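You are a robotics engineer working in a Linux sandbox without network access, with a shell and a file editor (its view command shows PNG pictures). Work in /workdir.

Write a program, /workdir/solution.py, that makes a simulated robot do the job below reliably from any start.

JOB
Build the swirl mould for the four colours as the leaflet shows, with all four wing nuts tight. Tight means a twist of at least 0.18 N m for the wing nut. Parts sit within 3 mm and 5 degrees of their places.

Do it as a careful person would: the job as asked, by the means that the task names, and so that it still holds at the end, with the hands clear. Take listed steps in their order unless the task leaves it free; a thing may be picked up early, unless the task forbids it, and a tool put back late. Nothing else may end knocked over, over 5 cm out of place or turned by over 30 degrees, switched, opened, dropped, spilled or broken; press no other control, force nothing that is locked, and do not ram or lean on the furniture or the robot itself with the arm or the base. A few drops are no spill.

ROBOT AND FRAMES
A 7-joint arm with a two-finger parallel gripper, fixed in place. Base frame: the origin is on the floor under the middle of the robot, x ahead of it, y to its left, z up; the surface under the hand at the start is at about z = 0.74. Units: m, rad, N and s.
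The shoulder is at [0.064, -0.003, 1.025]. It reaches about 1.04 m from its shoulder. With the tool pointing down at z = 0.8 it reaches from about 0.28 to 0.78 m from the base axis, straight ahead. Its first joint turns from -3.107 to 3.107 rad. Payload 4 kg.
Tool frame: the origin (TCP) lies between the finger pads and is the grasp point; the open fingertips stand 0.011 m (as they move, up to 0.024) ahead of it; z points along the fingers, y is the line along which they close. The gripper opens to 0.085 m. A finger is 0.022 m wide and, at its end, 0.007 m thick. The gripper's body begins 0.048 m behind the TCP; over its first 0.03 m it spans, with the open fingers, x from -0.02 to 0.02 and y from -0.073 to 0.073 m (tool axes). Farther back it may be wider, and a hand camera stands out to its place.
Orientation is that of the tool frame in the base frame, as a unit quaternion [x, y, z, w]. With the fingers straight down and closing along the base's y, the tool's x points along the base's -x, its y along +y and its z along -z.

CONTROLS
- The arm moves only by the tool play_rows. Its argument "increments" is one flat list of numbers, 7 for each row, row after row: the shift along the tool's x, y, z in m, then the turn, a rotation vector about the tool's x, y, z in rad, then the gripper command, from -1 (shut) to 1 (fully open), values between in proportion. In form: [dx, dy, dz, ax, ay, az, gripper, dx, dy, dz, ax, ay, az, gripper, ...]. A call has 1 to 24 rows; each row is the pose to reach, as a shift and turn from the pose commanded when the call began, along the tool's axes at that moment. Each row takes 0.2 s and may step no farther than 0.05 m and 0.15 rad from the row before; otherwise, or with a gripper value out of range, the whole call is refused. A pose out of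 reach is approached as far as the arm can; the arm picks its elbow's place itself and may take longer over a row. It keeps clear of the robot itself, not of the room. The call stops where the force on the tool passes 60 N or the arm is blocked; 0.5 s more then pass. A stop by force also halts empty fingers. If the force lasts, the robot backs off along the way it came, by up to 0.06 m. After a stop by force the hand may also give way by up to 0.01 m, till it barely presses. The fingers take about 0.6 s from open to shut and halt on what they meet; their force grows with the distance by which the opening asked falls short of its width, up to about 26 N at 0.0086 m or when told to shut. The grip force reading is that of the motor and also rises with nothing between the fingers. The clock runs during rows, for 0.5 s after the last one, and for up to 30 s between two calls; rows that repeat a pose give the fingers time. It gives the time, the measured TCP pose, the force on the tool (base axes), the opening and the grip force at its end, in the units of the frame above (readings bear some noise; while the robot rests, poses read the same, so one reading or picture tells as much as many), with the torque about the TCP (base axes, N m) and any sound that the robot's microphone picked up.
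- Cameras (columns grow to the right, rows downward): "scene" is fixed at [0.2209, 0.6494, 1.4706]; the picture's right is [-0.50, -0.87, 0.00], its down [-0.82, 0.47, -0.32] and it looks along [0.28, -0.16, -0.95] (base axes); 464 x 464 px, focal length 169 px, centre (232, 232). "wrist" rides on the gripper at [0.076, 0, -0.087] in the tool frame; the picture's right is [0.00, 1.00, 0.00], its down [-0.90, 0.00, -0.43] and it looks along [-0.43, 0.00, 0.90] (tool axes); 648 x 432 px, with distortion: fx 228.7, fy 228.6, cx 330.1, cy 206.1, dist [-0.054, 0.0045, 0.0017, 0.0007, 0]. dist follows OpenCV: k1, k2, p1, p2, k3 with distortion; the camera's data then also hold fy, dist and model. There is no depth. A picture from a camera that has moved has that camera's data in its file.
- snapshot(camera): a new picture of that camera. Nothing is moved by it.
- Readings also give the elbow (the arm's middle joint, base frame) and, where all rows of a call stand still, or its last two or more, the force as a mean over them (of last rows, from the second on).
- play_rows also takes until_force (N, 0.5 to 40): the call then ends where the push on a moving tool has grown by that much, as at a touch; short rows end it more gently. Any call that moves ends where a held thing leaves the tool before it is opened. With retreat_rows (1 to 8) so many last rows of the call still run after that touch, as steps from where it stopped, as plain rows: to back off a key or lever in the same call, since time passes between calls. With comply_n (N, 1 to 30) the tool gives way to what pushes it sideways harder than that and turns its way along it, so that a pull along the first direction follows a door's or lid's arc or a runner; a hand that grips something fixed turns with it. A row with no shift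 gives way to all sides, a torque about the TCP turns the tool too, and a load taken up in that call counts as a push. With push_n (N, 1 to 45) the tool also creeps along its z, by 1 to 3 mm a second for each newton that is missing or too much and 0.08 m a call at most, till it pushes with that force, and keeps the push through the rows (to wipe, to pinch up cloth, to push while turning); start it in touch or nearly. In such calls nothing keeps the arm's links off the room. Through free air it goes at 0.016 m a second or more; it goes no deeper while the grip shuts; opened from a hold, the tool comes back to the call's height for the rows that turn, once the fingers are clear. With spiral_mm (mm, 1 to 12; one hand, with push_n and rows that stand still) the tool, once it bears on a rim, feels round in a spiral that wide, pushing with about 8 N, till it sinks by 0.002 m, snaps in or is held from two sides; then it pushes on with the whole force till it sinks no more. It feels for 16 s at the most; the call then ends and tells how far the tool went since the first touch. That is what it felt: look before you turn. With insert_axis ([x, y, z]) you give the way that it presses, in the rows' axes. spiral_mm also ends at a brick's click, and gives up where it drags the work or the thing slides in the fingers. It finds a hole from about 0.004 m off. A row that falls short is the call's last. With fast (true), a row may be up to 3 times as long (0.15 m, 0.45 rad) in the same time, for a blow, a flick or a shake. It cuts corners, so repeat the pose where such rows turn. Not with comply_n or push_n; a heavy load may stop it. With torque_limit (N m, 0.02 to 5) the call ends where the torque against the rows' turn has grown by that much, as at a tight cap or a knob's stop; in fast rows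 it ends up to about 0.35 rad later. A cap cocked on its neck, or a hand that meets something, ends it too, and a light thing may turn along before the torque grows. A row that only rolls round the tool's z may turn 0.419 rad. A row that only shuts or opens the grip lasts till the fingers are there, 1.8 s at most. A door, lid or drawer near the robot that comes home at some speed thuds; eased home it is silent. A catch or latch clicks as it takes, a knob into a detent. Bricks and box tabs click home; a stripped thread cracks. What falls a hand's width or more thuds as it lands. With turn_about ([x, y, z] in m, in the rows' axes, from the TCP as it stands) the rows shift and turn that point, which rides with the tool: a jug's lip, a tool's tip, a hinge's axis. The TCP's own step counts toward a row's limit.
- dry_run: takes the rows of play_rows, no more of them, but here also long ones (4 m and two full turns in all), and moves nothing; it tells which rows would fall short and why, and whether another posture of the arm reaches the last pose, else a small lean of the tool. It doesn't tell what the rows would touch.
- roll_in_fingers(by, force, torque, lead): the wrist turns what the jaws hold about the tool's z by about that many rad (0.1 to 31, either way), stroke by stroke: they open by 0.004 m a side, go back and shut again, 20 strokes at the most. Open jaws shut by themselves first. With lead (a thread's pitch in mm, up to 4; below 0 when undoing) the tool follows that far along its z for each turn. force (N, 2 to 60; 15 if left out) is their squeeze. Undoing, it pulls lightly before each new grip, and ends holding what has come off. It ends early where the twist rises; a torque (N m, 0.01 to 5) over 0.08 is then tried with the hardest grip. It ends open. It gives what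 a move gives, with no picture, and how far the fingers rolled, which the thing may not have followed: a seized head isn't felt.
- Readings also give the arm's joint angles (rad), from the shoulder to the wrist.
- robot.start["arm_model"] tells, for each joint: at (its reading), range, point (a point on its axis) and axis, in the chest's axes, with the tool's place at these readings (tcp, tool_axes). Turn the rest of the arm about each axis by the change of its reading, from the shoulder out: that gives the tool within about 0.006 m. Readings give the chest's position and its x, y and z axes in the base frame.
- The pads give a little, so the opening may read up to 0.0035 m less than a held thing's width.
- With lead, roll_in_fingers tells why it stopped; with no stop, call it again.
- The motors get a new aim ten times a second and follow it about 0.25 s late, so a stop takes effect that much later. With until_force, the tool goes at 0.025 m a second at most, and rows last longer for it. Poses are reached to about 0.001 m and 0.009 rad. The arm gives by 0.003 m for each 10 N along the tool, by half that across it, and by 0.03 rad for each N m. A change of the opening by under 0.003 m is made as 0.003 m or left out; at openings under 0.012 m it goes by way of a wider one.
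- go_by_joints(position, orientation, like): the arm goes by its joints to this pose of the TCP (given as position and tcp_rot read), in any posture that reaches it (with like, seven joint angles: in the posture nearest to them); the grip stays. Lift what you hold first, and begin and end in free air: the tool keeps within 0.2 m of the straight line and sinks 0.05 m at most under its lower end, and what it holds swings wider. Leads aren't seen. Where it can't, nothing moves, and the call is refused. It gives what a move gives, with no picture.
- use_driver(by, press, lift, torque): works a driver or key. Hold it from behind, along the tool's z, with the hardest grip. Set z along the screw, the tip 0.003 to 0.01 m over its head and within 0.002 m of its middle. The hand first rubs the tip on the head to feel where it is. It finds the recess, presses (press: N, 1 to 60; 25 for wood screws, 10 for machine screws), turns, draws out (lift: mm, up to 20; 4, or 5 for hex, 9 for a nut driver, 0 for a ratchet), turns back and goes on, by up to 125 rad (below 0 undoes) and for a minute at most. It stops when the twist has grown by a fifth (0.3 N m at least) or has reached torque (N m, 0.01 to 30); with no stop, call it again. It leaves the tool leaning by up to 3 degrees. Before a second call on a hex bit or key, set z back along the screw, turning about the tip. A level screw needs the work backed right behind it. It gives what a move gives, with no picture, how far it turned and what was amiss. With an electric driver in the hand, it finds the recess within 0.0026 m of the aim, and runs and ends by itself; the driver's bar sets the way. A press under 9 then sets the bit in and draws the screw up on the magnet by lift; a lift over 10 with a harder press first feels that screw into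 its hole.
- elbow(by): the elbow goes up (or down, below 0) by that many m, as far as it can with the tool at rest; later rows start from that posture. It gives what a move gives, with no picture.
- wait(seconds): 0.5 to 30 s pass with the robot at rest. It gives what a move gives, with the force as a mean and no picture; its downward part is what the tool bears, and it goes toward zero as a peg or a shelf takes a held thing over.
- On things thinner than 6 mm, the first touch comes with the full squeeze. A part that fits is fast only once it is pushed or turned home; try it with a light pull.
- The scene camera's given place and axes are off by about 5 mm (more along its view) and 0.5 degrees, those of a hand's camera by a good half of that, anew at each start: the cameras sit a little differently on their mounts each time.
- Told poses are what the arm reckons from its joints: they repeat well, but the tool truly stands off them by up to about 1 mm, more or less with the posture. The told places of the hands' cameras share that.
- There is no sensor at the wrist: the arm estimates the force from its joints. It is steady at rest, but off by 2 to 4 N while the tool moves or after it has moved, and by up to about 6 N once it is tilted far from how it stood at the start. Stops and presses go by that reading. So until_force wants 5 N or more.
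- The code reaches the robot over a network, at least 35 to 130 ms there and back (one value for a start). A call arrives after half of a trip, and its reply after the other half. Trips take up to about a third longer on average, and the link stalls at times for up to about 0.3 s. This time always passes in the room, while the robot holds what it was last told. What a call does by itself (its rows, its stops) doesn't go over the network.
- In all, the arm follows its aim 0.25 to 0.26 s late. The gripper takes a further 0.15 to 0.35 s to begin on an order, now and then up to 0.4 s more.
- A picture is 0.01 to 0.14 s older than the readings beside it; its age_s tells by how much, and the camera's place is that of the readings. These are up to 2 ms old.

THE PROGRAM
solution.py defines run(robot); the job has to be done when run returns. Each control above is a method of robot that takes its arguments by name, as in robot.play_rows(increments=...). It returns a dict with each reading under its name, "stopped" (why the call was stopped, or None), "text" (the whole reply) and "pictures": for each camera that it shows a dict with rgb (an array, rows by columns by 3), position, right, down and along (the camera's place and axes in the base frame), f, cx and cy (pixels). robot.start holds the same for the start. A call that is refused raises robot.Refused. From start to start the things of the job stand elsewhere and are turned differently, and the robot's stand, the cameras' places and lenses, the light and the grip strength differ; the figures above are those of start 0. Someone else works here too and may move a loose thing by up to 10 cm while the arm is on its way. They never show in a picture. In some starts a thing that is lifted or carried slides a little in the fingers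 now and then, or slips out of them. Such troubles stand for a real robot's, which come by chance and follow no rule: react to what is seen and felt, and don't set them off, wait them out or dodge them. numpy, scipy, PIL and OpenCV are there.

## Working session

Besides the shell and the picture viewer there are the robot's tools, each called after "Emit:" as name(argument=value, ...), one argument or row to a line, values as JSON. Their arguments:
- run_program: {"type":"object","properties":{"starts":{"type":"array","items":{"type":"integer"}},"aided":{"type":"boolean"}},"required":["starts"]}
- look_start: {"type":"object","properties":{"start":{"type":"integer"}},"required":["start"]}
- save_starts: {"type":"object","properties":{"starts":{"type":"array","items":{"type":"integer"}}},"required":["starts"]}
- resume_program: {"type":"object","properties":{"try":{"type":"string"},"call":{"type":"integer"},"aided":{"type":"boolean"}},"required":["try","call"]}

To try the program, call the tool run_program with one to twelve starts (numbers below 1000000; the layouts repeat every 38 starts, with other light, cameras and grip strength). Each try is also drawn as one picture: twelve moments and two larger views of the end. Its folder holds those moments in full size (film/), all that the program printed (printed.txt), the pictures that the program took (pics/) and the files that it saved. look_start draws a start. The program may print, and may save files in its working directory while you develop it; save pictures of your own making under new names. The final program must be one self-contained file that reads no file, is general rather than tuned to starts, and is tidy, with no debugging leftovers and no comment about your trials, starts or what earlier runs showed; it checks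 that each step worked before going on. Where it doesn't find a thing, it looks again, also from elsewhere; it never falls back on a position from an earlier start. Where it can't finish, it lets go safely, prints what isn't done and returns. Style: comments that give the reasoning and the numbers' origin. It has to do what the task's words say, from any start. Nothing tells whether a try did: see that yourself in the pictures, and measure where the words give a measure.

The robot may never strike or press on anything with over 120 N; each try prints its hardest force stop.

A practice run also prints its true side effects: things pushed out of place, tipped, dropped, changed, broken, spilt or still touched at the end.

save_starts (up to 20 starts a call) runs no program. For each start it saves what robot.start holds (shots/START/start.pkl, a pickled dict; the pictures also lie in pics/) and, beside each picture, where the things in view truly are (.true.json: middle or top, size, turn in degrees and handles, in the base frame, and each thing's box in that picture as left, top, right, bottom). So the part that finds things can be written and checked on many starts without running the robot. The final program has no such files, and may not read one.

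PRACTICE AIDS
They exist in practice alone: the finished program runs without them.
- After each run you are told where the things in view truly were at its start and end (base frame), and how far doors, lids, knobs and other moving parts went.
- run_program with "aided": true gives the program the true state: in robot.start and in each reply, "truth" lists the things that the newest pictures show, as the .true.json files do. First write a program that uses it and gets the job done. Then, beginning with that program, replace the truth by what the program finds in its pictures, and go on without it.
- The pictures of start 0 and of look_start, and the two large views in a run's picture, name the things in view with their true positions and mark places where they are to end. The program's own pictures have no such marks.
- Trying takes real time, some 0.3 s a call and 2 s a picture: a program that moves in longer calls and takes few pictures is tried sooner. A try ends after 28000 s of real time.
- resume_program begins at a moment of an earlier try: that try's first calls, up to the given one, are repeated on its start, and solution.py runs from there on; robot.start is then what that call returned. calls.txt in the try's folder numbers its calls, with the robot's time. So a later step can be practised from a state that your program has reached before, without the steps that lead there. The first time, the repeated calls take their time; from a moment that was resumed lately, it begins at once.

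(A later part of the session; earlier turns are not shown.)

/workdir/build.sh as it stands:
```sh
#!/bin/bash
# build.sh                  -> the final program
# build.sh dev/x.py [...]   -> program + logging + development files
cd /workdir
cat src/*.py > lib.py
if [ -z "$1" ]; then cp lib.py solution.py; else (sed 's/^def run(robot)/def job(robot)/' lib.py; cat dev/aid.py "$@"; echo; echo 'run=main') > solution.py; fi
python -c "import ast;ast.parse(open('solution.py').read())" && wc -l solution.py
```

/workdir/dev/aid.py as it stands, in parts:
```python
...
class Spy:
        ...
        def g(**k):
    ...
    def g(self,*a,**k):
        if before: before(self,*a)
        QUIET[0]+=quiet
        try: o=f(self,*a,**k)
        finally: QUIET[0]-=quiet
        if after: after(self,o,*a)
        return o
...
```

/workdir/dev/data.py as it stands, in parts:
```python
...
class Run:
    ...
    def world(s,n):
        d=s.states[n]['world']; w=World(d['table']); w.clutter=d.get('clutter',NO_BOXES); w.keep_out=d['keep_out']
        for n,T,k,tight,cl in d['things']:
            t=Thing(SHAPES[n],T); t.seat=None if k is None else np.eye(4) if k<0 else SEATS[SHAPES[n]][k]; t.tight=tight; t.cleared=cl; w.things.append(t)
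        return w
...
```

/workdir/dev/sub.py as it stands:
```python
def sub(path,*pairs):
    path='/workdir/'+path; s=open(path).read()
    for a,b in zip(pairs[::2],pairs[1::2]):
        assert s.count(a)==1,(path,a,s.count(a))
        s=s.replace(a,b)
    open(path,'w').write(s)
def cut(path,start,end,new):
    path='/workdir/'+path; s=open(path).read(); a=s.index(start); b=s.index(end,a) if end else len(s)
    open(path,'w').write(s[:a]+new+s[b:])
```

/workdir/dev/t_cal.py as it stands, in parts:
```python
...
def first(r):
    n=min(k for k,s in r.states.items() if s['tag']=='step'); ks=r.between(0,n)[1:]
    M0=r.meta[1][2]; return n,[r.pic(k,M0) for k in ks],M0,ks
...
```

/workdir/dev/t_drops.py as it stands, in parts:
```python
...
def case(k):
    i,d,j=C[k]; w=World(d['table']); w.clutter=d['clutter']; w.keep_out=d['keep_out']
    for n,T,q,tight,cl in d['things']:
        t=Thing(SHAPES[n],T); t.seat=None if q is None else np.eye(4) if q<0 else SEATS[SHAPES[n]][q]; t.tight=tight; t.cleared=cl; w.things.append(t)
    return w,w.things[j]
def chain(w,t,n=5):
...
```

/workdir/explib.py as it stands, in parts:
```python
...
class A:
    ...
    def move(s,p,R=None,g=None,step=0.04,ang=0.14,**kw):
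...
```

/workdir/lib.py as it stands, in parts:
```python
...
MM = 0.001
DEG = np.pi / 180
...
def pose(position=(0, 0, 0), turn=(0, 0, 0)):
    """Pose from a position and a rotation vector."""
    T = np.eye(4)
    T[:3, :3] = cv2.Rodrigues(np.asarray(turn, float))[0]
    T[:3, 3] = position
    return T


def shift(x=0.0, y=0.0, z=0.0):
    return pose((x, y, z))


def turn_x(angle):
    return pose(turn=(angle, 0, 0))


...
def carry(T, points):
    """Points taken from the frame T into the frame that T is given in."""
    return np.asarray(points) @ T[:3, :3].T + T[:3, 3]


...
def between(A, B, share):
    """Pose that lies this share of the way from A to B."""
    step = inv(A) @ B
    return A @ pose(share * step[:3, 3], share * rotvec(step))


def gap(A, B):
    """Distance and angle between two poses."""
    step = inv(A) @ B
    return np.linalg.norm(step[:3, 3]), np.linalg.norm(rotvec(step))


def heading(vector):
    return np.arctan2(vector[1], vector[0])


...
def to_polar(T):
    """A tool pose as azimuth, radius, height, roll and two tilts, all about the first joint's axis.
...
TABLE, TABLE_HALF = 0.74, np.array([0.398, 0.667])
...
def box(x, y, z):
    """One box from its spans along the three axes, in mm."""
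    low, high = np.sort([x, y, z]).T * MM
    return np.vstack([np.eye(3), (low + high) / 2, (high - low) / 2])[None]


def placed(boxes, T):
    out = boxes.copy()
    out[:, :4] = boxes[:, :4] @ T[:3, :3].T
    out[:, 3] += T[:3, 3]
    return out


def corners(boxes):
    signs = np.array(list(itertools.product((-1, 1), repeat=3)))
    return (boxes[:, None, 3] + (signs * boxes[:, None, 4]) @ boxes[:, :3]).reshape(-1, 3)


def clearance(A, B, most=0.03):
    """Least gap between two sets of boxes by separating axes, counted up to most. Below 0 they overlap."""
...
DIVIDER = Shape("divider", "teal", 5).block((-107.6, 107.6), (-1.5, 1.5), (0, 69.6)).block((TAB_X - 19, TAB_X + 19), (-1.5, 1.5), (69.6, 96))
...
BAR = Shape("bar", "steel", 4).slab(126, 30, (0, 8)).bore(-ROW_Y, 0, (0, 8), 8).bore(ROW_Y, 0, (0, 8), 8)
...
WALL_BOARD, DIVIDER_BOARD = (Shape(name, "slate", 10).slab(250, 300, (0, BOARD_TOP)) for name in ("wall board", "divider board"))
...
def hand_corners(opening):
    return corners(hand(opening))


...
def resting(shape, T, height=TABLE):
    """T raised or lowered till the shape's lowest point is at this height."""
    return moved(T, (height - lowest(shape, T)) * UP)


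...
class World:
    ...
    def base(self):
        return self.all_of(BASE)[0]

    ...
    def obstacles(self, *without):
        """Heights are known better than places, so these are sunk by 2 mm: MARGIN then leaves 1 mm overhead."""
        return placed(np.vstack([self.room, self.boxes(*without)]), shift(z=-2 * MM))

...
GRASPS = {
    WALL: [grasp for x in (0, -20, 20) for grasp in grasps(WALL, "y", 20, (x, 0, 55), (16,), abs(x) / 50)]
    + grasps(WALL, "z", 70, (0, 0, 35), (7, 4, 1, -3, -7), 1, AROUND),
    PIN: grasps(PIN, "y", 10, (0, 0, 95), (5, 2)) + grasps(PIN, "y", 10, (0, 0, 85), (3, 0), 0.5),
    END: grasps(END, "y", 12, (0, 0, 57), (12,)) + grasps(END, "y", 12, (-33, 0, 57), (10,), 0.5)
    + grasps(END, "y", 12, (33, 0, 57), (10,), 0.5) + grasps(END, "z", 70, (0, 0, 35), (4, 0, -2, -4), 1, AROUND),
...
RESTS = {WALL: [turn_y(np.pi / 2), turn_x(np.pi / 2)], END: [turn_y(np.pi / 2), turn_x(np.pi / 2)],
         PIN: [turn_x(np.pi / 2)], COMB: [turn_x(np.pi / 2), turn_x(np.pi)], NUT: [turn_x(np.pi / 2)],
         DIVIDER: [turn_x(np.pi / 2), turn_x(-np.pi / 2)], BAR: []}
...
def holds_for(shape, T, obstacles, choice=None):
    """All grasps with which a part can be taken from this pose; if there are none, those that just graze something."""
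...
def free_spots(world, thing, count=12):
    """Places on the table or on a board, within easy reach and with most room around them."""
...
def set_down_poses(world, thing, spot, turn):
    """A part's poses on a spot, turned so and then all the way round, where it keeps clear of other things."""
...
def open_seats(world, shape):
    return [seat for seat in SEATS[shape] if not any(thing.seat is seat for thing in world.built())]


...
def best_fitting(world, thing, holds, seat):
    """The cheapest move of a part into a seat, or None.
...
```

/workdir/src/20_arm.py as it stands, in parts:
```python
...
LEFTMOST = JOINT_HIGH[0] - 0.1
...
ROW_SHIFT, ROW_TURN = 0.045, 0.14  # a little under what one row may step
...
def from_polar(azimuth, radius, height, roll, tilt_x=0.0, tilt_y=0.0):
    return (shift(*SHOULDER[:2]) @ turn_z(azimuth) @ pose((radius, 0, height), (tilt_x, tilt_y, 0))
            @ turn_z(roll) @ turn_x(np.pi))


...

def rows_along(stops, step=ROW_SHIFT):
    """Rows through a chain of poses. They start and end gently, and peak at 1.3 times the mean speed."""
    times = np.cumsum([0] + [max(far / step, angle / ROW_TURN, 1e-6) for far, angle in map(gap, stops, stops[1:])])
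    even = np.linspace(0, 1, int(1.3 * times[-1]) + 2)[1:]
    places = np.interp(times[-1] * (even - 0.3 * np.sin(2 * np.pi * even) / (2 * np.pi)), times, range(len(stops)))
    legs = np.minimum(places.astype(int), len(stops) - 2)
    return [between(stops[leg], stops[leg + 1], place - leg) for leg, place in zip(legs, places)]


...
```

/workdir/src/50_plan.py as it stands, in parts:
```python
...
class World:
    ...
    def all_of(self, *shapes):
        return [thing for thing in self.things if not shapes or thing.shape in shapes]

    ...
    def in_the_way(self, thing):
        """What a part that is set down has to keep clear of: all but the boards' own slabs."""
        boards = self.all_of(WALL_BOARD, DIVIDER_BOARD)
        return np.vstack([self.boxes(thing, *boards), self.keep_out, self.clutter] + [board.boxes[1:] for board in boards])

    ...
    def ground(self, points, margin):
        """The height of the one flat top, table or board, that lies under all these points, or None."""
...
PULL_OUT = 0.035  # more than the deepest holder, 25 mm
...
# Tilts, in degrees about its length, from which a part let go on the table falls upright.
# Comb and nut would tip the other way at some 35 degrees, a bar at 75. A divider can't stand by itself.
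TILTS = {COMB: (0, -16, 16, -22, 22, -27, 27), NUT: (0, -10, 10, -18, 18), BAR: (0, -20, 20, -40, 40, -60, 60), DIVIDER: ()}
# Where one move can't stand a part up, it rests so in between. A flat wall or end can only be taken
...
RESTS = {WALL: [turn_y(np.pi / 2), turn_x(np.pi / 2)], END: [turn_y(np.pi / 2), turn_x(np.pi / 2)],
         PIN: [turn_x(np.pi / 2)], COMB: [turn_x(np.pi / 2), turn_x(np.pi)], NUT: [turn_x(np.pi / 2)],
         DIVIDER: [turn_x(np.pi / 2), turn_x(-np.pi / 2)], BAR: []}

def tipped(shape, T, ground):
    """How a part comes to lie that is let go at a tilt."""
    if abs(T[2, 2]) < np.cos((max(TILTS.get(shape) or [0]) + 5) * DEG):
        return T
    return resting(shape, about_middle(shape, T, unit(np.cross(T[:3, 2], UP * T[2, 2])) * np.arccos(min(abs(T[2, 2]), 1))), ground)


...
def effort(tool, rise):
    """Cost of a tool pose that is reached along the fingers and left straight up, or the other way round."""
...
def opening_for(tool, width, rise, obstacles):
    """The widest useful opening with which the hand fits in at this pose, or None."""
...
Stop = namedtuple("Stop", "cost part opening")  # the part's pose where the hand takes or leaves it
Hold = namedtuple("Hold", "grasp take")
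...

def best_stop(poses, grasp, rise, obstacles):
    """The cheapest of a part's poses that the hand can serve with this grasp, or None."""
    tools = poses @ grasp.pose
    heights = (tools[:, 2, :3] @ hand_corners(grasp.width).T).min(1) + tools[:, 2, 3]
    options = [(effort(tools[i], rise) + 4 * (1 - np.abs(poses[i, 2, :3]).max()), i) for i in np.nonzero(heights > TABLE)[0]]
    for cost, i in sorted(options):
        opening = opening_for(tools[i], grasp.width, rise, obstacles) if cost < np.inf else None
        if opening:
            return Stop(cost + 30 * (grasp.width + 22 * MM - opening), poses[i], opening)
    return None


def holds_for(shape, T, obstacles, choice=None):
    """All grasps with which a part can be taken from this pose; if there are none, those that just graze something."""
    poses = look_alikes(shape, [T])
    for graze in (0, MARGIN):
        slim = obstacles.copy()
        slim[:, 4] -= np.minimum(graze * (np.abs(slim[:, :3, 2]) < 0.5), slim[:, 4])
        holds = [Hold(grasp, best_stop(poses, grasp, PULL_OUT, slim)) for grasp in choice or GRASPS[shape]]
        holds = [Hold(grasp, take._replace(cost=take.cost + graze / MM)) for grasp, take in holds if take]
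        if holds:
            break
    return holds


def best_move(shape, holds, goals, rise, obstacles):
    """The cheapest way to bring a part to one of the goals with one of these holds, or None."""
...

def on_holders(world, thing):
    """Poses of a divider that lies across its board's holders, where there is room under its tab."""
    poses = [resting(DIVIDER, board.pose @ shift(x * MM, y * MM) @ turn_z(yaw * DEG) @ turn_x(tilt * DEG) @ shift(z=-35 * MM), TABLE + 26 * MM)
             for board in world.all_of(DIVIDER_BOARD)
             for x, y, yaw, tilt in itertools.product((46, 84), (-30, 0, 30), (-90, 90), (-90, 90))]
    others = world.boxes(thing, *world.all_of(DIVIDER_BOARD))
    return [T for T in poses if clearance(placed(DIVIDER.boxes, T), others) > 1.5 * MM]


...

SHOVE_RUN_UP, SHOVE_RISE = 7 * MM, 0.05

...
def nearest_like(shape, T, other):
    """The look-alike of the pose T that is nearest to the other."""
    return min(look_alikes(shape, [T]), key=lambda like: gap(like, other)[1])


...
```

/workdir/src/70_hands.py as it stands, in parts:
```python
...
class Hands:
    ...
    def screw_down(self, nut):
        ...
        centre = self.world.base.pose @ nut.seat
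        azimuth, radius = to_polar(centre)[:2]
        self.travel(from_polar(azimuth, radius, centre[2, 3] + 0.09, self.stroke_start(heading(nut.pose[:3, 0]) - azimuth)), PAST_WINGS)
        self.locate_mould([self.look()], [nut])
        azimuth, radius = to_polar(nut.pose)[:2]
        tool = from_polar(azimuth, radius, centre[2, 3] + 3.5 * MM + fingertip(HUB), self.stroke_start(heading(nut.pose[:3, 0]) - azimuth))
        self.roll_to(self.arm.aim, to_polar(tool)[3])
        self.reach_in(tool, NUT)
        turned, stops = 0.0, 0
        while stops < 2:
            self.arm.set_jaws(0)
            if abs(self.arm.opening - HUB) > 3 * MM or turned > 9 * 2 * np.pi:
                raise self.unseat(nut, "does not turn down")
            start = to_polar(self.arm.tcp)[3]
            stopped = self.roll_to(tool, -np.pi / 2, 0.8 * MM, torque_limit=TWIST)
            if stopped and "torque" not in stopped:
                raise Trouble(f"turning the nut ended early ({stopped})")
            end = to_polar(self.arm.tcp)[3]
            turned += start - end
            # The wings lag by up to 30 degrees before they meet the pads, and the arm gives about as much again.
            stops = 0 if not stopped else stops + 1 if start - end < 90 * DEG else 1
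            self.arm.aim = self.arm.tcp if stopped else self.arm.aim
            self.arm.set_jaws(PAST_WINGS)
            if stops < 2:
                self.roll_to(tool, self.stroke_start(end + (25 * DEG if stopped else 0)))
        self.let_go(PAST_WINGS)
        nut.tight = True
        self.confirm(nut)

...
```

View /workdir/v.png

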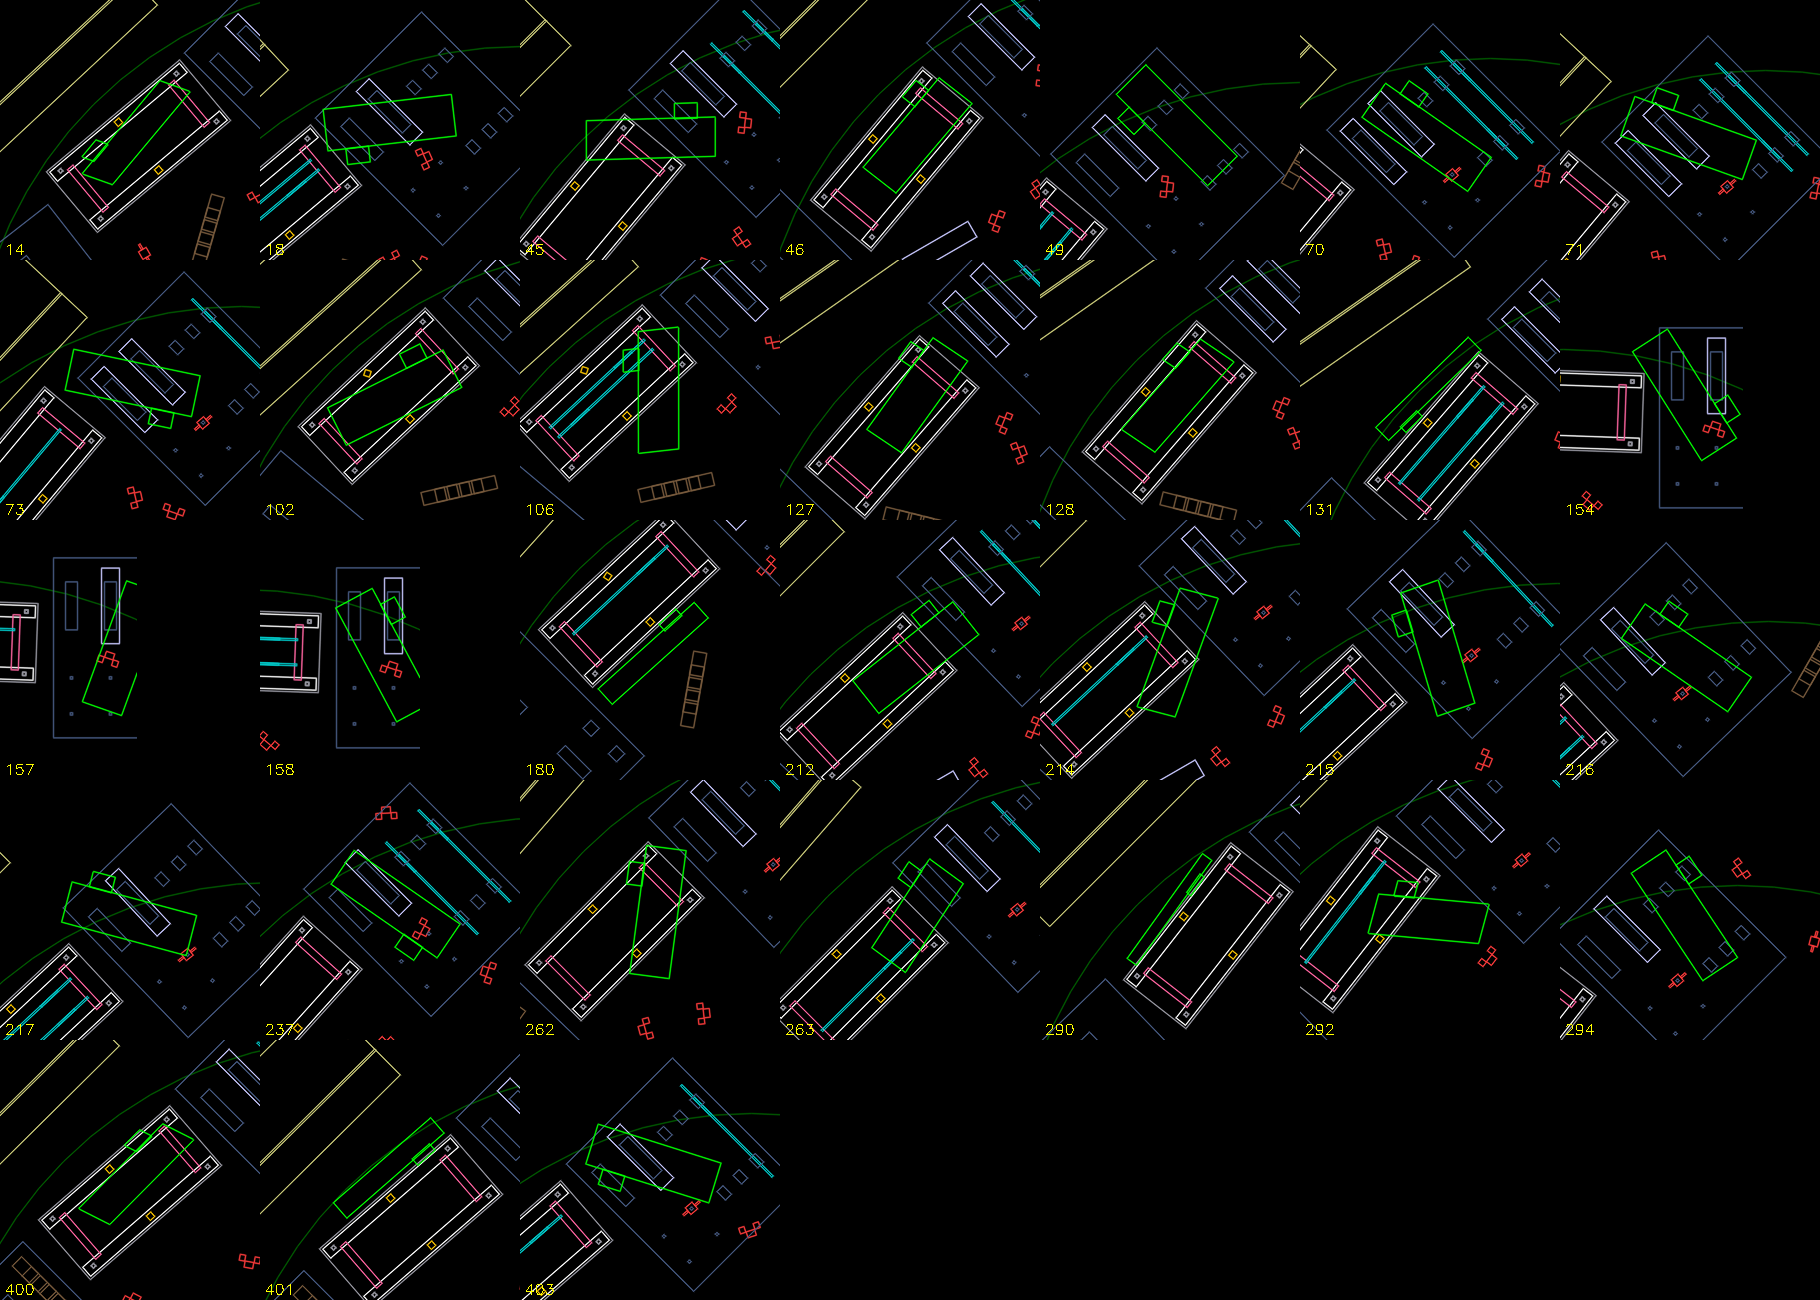

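```bash
cd /workdir/dev; cat > tmp.py <<'E'
from t_drops import *
w,t=case(70); ob=w.obstacles(t)
sp=free_spots(w,t); print([np.round(to_polar(pose(s))[:2],2).tolist() for s in sp])
for spot in sp[:3]:
  for rest in RESTS[DIVIDER][:1]:
    P=set_down_poses(w,t,spot,rest); print(len(P))
    for T in P[::3]:
        H=holds_for(DIVIDER,T,ob)
        print('  ',len(H),sorted({round(np.degrees(np.arccos(-h.grasp.pose[2,2]))) for h in H}),[ (m:=best_fitting(w,t,H,s)) and round(m.cost,1) for s in open_seats(w,DIVIDER)])
T=resting(DIVIDER,turn_x(np.pi/2))
print(sorted({(round(np.degrees(np.arccos(-g.pose[2,2]))),round(float(carry(T@g.pose,hand_corners(g.width))[:,2].min()-TABLE)/MM,1)) for g in GRASPS[DIVIDER] if abs(carry(T@g.pose,hand_corners(g.width))[:,2].min()-TABLE)<0.004}))
E
OMP_NUM_THREADS=1 python tmp.py
```

```text
[[1.46, 0.54], [1.59, 0.5], [-0.27, 0.62], [1.37, 0.62], [1.6, 0.62], [-0.18, 0.66], [0.72, 0.4], [0.92, 0.4], [-0.34, 0.68], [1.1, 0.68], [1.51, 0.68], [1.22, 0.7]]
3
   18 [40, 50, 60, 70, 80, 90, 100, 110] [None, None, None]
0
0
[(40, -3.3), (40, 1.3), (50, -2.6), (50, 1.3), (60, -1.8), (60, 1.2), (70, -2.5), (70, -0.8), (70, 1.2), (80, -3.4), (80, -2.6), (80, -1.6), (80, -0.7), (80, 0.2), (80, 1.2), (90, -1.5), (90, 1.2), (100, -3.4), (100, -0.7), (100, 0.2), (100, 1.2), (110, -2.5), (110, -0.8), (110, 1.2)]
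```

```bash
cd /workdir/dev; cat > tmp.py <<'E'
from sub import *
cut('src/50_plan.py','def on_holders(','SHOVE_RUN_UP, SHOVE_RISE','''def flat_poses(world, thing):
    """Places where a divider can lie flat, drawn by chance. It may overhang a board while its middle is well on it."""
    boxes, slabs = world.in_the_way(thing), world.boxes(*(set(world.things) - set(world.all_of(WALL_BOARD, DIVIDER_BOARD))))
    core = corners(box((-40, 40), (0, 0), (22, 52)))
    for azimuth, radius, yaw, face in np.random.default_rng(0).uniform((-1.2, 0.34, 0, -1), (1.2, 0.7, 2 * np.pi, 1), (6000, 4)):
        azimuth += heading(world.table[:3, 0])
        T = from_polar(azimuth, radius, TABLE, yaw) @ turn_x(np.copysign(np.pi / 2, face)) @ shift(z=-37 * MM)
        if azimuth < LEFTMOST and (height := world.ground(carry(T, core), 0)):
            T = resting(DIVIDER, T, height)
            own = placed(DIVIDER.boxes, T)
            if clearance(own, boxes) > 8 * MM and (height > TABLE or clearance(own, slabs) > 8 * MM):
                yield T


def best_divider_rest(world, thing, holds, obstacles):
    """A divider can't stand by itself. So it is laid where its tab can be taken from the side, best over a board's edge."""
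    sideways = [grasp for grasp in GRASPS[DIVIDER] if grasp.pose[2, 2] > -0.85 and any(
        best_fitting(world, thing, [Hold(grasp, Stop(0, None, None))], seat) for seat in open_seats(world, DIVIDER))]
    poses = np.array(list(flat_poses(world, thing))).reshape(-1, 4, 4)
    for grasp in sorted(sideways, key=lambda grasp: grasp.cost + grasp.pose[2, 2]):
        goals = [stop.part for stop in itertools.islice(stops(poses, grasp, PULL_OUT, obstacles), 20)]
        if move := best_move(DIVIDER, holds, goals, PULL_OUT, obstacles):
            return move
    return None


def best_set_down(world, thing, holds, spots, urgent=False):
    """A move to a free spot that stands the part up or, failing that, rests it so that the next move can stand or fit it.

    If it is urgent that the part leaves its place, any rest will do.
    """
    shape, obstacles = thing.shape, np.vstack([world.obstacles(thing), world.keep_out[-1:]])
    if shape is DIVIDER:
        return best_divider_rest(world, thing, holds, obstacles)
    standing = [[T for tilt in TILTS.get(shape, (0,)) for T in set_down_poses(world, thing, spot, turn_x(tilt * DEG))]
                for spot in spots]
    for goals in standing:
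        if move := best_move(shape, holds, goals, PULL_OUT, obstacles):
            return move
    for rest, (spot, goals) in itertools.product(RESTS[shape], zip(spots, standing)):
        poses = set_down_poses(world, thing, spot, rest)
        while move := best_move(shape, holds, poses, PULL_OUT, obstacles):
            then = holds_for(shape, move.leave.part, obstacles)
            if (urgent or best_move(shape, then, goals, PULL_OUT, obstacles)
                    or any(best_fitting(world, thing, then, seat) for seat in open_seats(world, shape))):
                return move
            poses = [T for T in poses if np.any(np.greater(gap(nearest_like(shape, T, move.leave.part), move.leave.part), (0.05, 20 * DEG)))]
    return None


''')
cut('src/50_plan.py','def best_stop(','def holds_for(','''def stops(poses, grasp, rise, obstacles):
    """Those of a part's poses that the hand can serve with this grasp, the cheapest first."""
    tools = poses @ grasp.pose
    heights = (tools[:, 2, :3] @ hand_corners(grasp.width).T).min(1) + tools[:, 2, 3]
    options = [(effort(tools[i], rise) + 4 * (1 - np.abs(poses[i, 2, :3]).max()), i) for i in np.nonzero(heights > TABLE)[0]]
    for cost, i in sorted(options):
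        if cost < np.inf and (opening := opening_for(tools[i], grasp.width, rise, obstacles)):
            yield Stop(cost + 30 * (grasp.width + 22 * MM - opening), poses[i], opening)


def best_stop(poses, grasp, rise, obstacles):
    return next(stops(poses, grasp, rise, obstacles), None)


''')
sub('src/50_plan.py',"""NUT: [turn_x(np.pi / 2)],
         DIVIDER: [turn_x(np.pi / 2), turn_x(-np.pi / 2)], BAR: []}""","NUT: [turn_x(np.pi / 2)], BAR: []}",
" a bar at 75. A divider can't stand by itself."," a bar at 75.",", -60, 60), DIVIDER: ()}",", -60, 60)}",
"max(TILTS.get(shape) or [0])","max(TILTS.get(shape, [0]))")
sub('src/20_arm.py',"def rows_along(stops, step=ROW_SHIFT):","def rows_along(chain, step=ROW_SHIFT):","map(gap, stops, stops[1:])","map(gap, chain, chain[1:])","range(len(stops)))","range(len(chain)))","len(stops) - 2)","len(chain) - 2)","between(stops[leg], stops[leg + 1]","between(chain[leg], chain[leg + 1]")
sub('src/70_hands.py',"turned, stops = 0.0, 0\n        while stops < 2:","turned, resisted = 0.0, 0\n        while resisted < 2:","stops = 0 if not stopped else stops + 1 if","resisted = 0 if not stopped else resisted + 1 if","if stops < 2:","if resisted < 2:")
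E
python tmp.py; cd ..; ./build.sh dev/full.py; cd dev; time OMP_NUM_THREADS=1 timeout 570 python t_drops.py 14 18 45 46 49 70 71 73 102 106 127 128 154 157 158 180 212 214 215 216 217 237 262 263 292 294 400 403 | grep divider
```

```text
2467 solution.py
divider else {'shove shove shove shove shove LOOP': 13, 'NOMOVE': 1}
divider mould {'shove NOMOVE': 4, 'NOMOVE': 2, 'shove shove shove shove NOMOVE': 2, 'shove shove NOMOVE': 2, 'shove NOHOLD': 2, 'shove shove shove shove shove LOOP': 2}
real	2m33.519s
user	4m41.718s
sys	0m0.134s
```

```bash
cd /workdir/dev; cat > tmp.py <<'E'
from t_drops import *
import time
for k in (70,49):
    w,t=case(k); ob=np.vstack([w.obstacles(t),w.keep_out[-1:]])
    t0=time.time()
    side=[g for g in GRASPS[DIVIDER] if g.pose[2,2]>-0.85]
    fit_=[g for g in side if any(best_fitting(w,t,[Hold(g,Stop(0,None,None))],s) for s in open_seats(w,DIVIDER))]
    d=lambda g:(round(np.degrees(np.arccos(-g.pose[2,2]))),int(np.sign(g.pose[2,0])))
    print(len(side),len(fit_),sorted({d(g) for g in fit_}),time.time()-t0,'mould',to_polar(w.base.pose)[:2],heading(w.base.pose[:3,0])-to_polar(w.base.pose)[0])
    P=np.array(list(flat_poses(w,t))); print(len(P),Counter(np.round(P[:,2,3],3)),time.time()-t0)
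    print(sorted({(d(g),round(g.cost,1),len(list(stops(P,g,PULL_OUT,ob)))) for g in side if d(g)[0]<=60}))
E
OMP_NUM_THREADS=1 python tmp.py
```

```text
224 30 [(40, -1), (40, 1), (50, -1), (50, 1)] 0.4118659496307373 mould [0.732 0.555] -1.4300095957358652
198 Counter({np.float64(0.75): 67, np.float64(0.741): 67, np.float64(0.742): 64}) 1.5888457298278809
[((40, -1), 0.0, 0), ((40, -1), 0.3, 0), ((40, -1), 0.5, 0), ((40, -1), 1.5, 0), ((40, -1), 1.6, 0), ((40, -1), 1.7, 0), ((40, -1), 1.7, 17), ((40, -1), 1.7, 23), ((40, 1), 0.0, 0), ((40, 1), 0.3, 0), ((40, 1), 0.5, 0), ((40, 1), 1.5, 0), ((40, 1), 1.6, 0), ((40, 1), 1.7, 0), ((50, -1), 0.3, 0), ((50, -1), 0.5, 0), ((50, -1), 1.5, 0), ((50, -1), 1.6, 0), ((50, -1), 1.7, 0), ((50, -1), 1.7, 14), ((50, -1), 1.7, 20), ((50, 1), 0.3, 0), ((50, 1), 0.5, 0), ((50, 1), 1.5, 0), ((50, 1), 1.6, 0), ((50, 1), 1.7, 0), ((50, 1), 1.7, 7), ((60, -1), 0.3, 0), ((60, -1), 0.5, 0), ((60, -1), 1.5, 0), ((60, -1), 1.6, 0), ((60, -1), 1.7, 0), ((60, -1), 1.7, 8), ((60, -1), 1.7, 20), ((60, 1), 0.3, 0), ((60, 1), 0.5, 0), ((60, 1), 1.5, 0), ((60, 1), 1.6, 0), ((60, 1), 1.7, 0), ((60, 1), 1.7, 8), ((60, 1), 1.7, 18)]
224 0 [] 0.13888764381408691 mould [0.876 0.605] -1.573673877206795
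45 Counter({np.float64(0.75): 27, np.float64(0.742): 11, np.float64(0.741): 7}) 1.1723713874816895
[((40, -1), 0.0, 0), ((40, -1), 0.3, 0), ((40, -1), 0.5, 0), ((40, -1), 1.5, 0), ((40, -1), 1.6, 0), ((40, -1), 1.7, 0), ((40, -1), 1.7, 1), ((40, -1), 1.7, 2), ((40, 1), 0.0, 0), ((40, 1), 0.3, 0), ((40, 1), 0.5, 0), ((40, 1), 1.5, 0), ((40, 1), 1.6, 0), ((40, 1), 1.7, 0), ((50, -1), 0.3, 0), ((50, -1), 0.5, 0), ((50, -1), 1.5, 0), ((50, -1), 1.6, 0), ((50, -1), 1.7, 0), ((50, -1), 1.7, 3), ((50, 1), 0.3, 0), ((50, 1), 0.5, 0), ((50, 1), 1.5, 0), ((50, 1), 1.6, 0), ((50, 1), 1.7, 0), ((50, 1), 1.7, 1), ((60, -1), 0.3, 0), ((60, -1), 0.5, 0), ((60, -1), 1.5, 0), ((60, -1), 1.6, 0), ((60, -1), 1.7, 0), ((60, -1), 1.7, 3), ((60, -1), 1.7, 7), ((60, 1), 0.3, 0), ((60, 1), 0.5, 0), ((60, 1), 1.5, 0), ((60, 1), 1.6, 0), ((60, 1), 1.7, 0), ((60, 1), 1.7, 2), ((60, 1), 1.7, 3)]
```

```bash
cd /workdir; ls; wc -l src/*.py; cat build.sh; ls dev
```

```text
build.sh
crop.py
data
dev
explib.py
lg.sh
lib.py
ov.sh
pics
runs
sheet.py
shots
solution.py
src
start0
tab.py
tab2.py
v
v.png
    19 src/00_head.py
    86 src/10_geometry.py
   135 src/20_arm.py
   261 src/30_shapes.py
   187 src/40_vision.py
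   344 src/45_find.py
   456 src/50_plan.py
   147 src/60_mould.py
   132 src/65_stock.py
   322 src/70_hands.py
   248 src/80_builder.py
    21 src/90_run.py
  2358 total
#!/bin/bash
# build.sh                  -> the final program
# build.sh dev/x.py [...]   -> program + logging + development files
cd /workdir
cat src/*.py > lib.py
if [ -z "$1" ]; then cp lib.py solution.py; else (sed 's/^def run(robot)/def job(robot)/' lib.py; cat dev/aid.py "$@"; echo; echo 'run=main') > solution.py; fi
python -c "import ast;ast.parse(open('solution.py').read())" && wc -l solution.py
B0.npy
M0.npy
aid.py
attempts.py
col.py
collect.py
data.py
drop.py
dropsim.py
e1.py
full.py
lab.py
m1.py
m2.py
m3.py
m4.py
main1.py
meas.py
mounts.pkl
nut1.py
nut2.py
nut3.py
nut4.py
nut5.py
nut6.py
quick.py
show.py
sim.py
slides.py
sub.py
t1.py
t10.py
t11.py
t2.py
t3.py
t4.py
t5.py
t6.py
t7.py
t8.py
t9.py
t_cal.py
t_cal2.py
t_clutter.py
t_drops.py
t_dv.py
t_find.py
t_held.py
t_held2.py
t_hunt.py
t_hunt2.py
t_hunt3.py
t_lab.py
t_mask.py
t_odd.py
t_ref.py
t_rounds.py
t_stock.py
t_tab.py
tmp.py
tmp2.py
tmp3.py
tmp_n.py
x0.pkl
```

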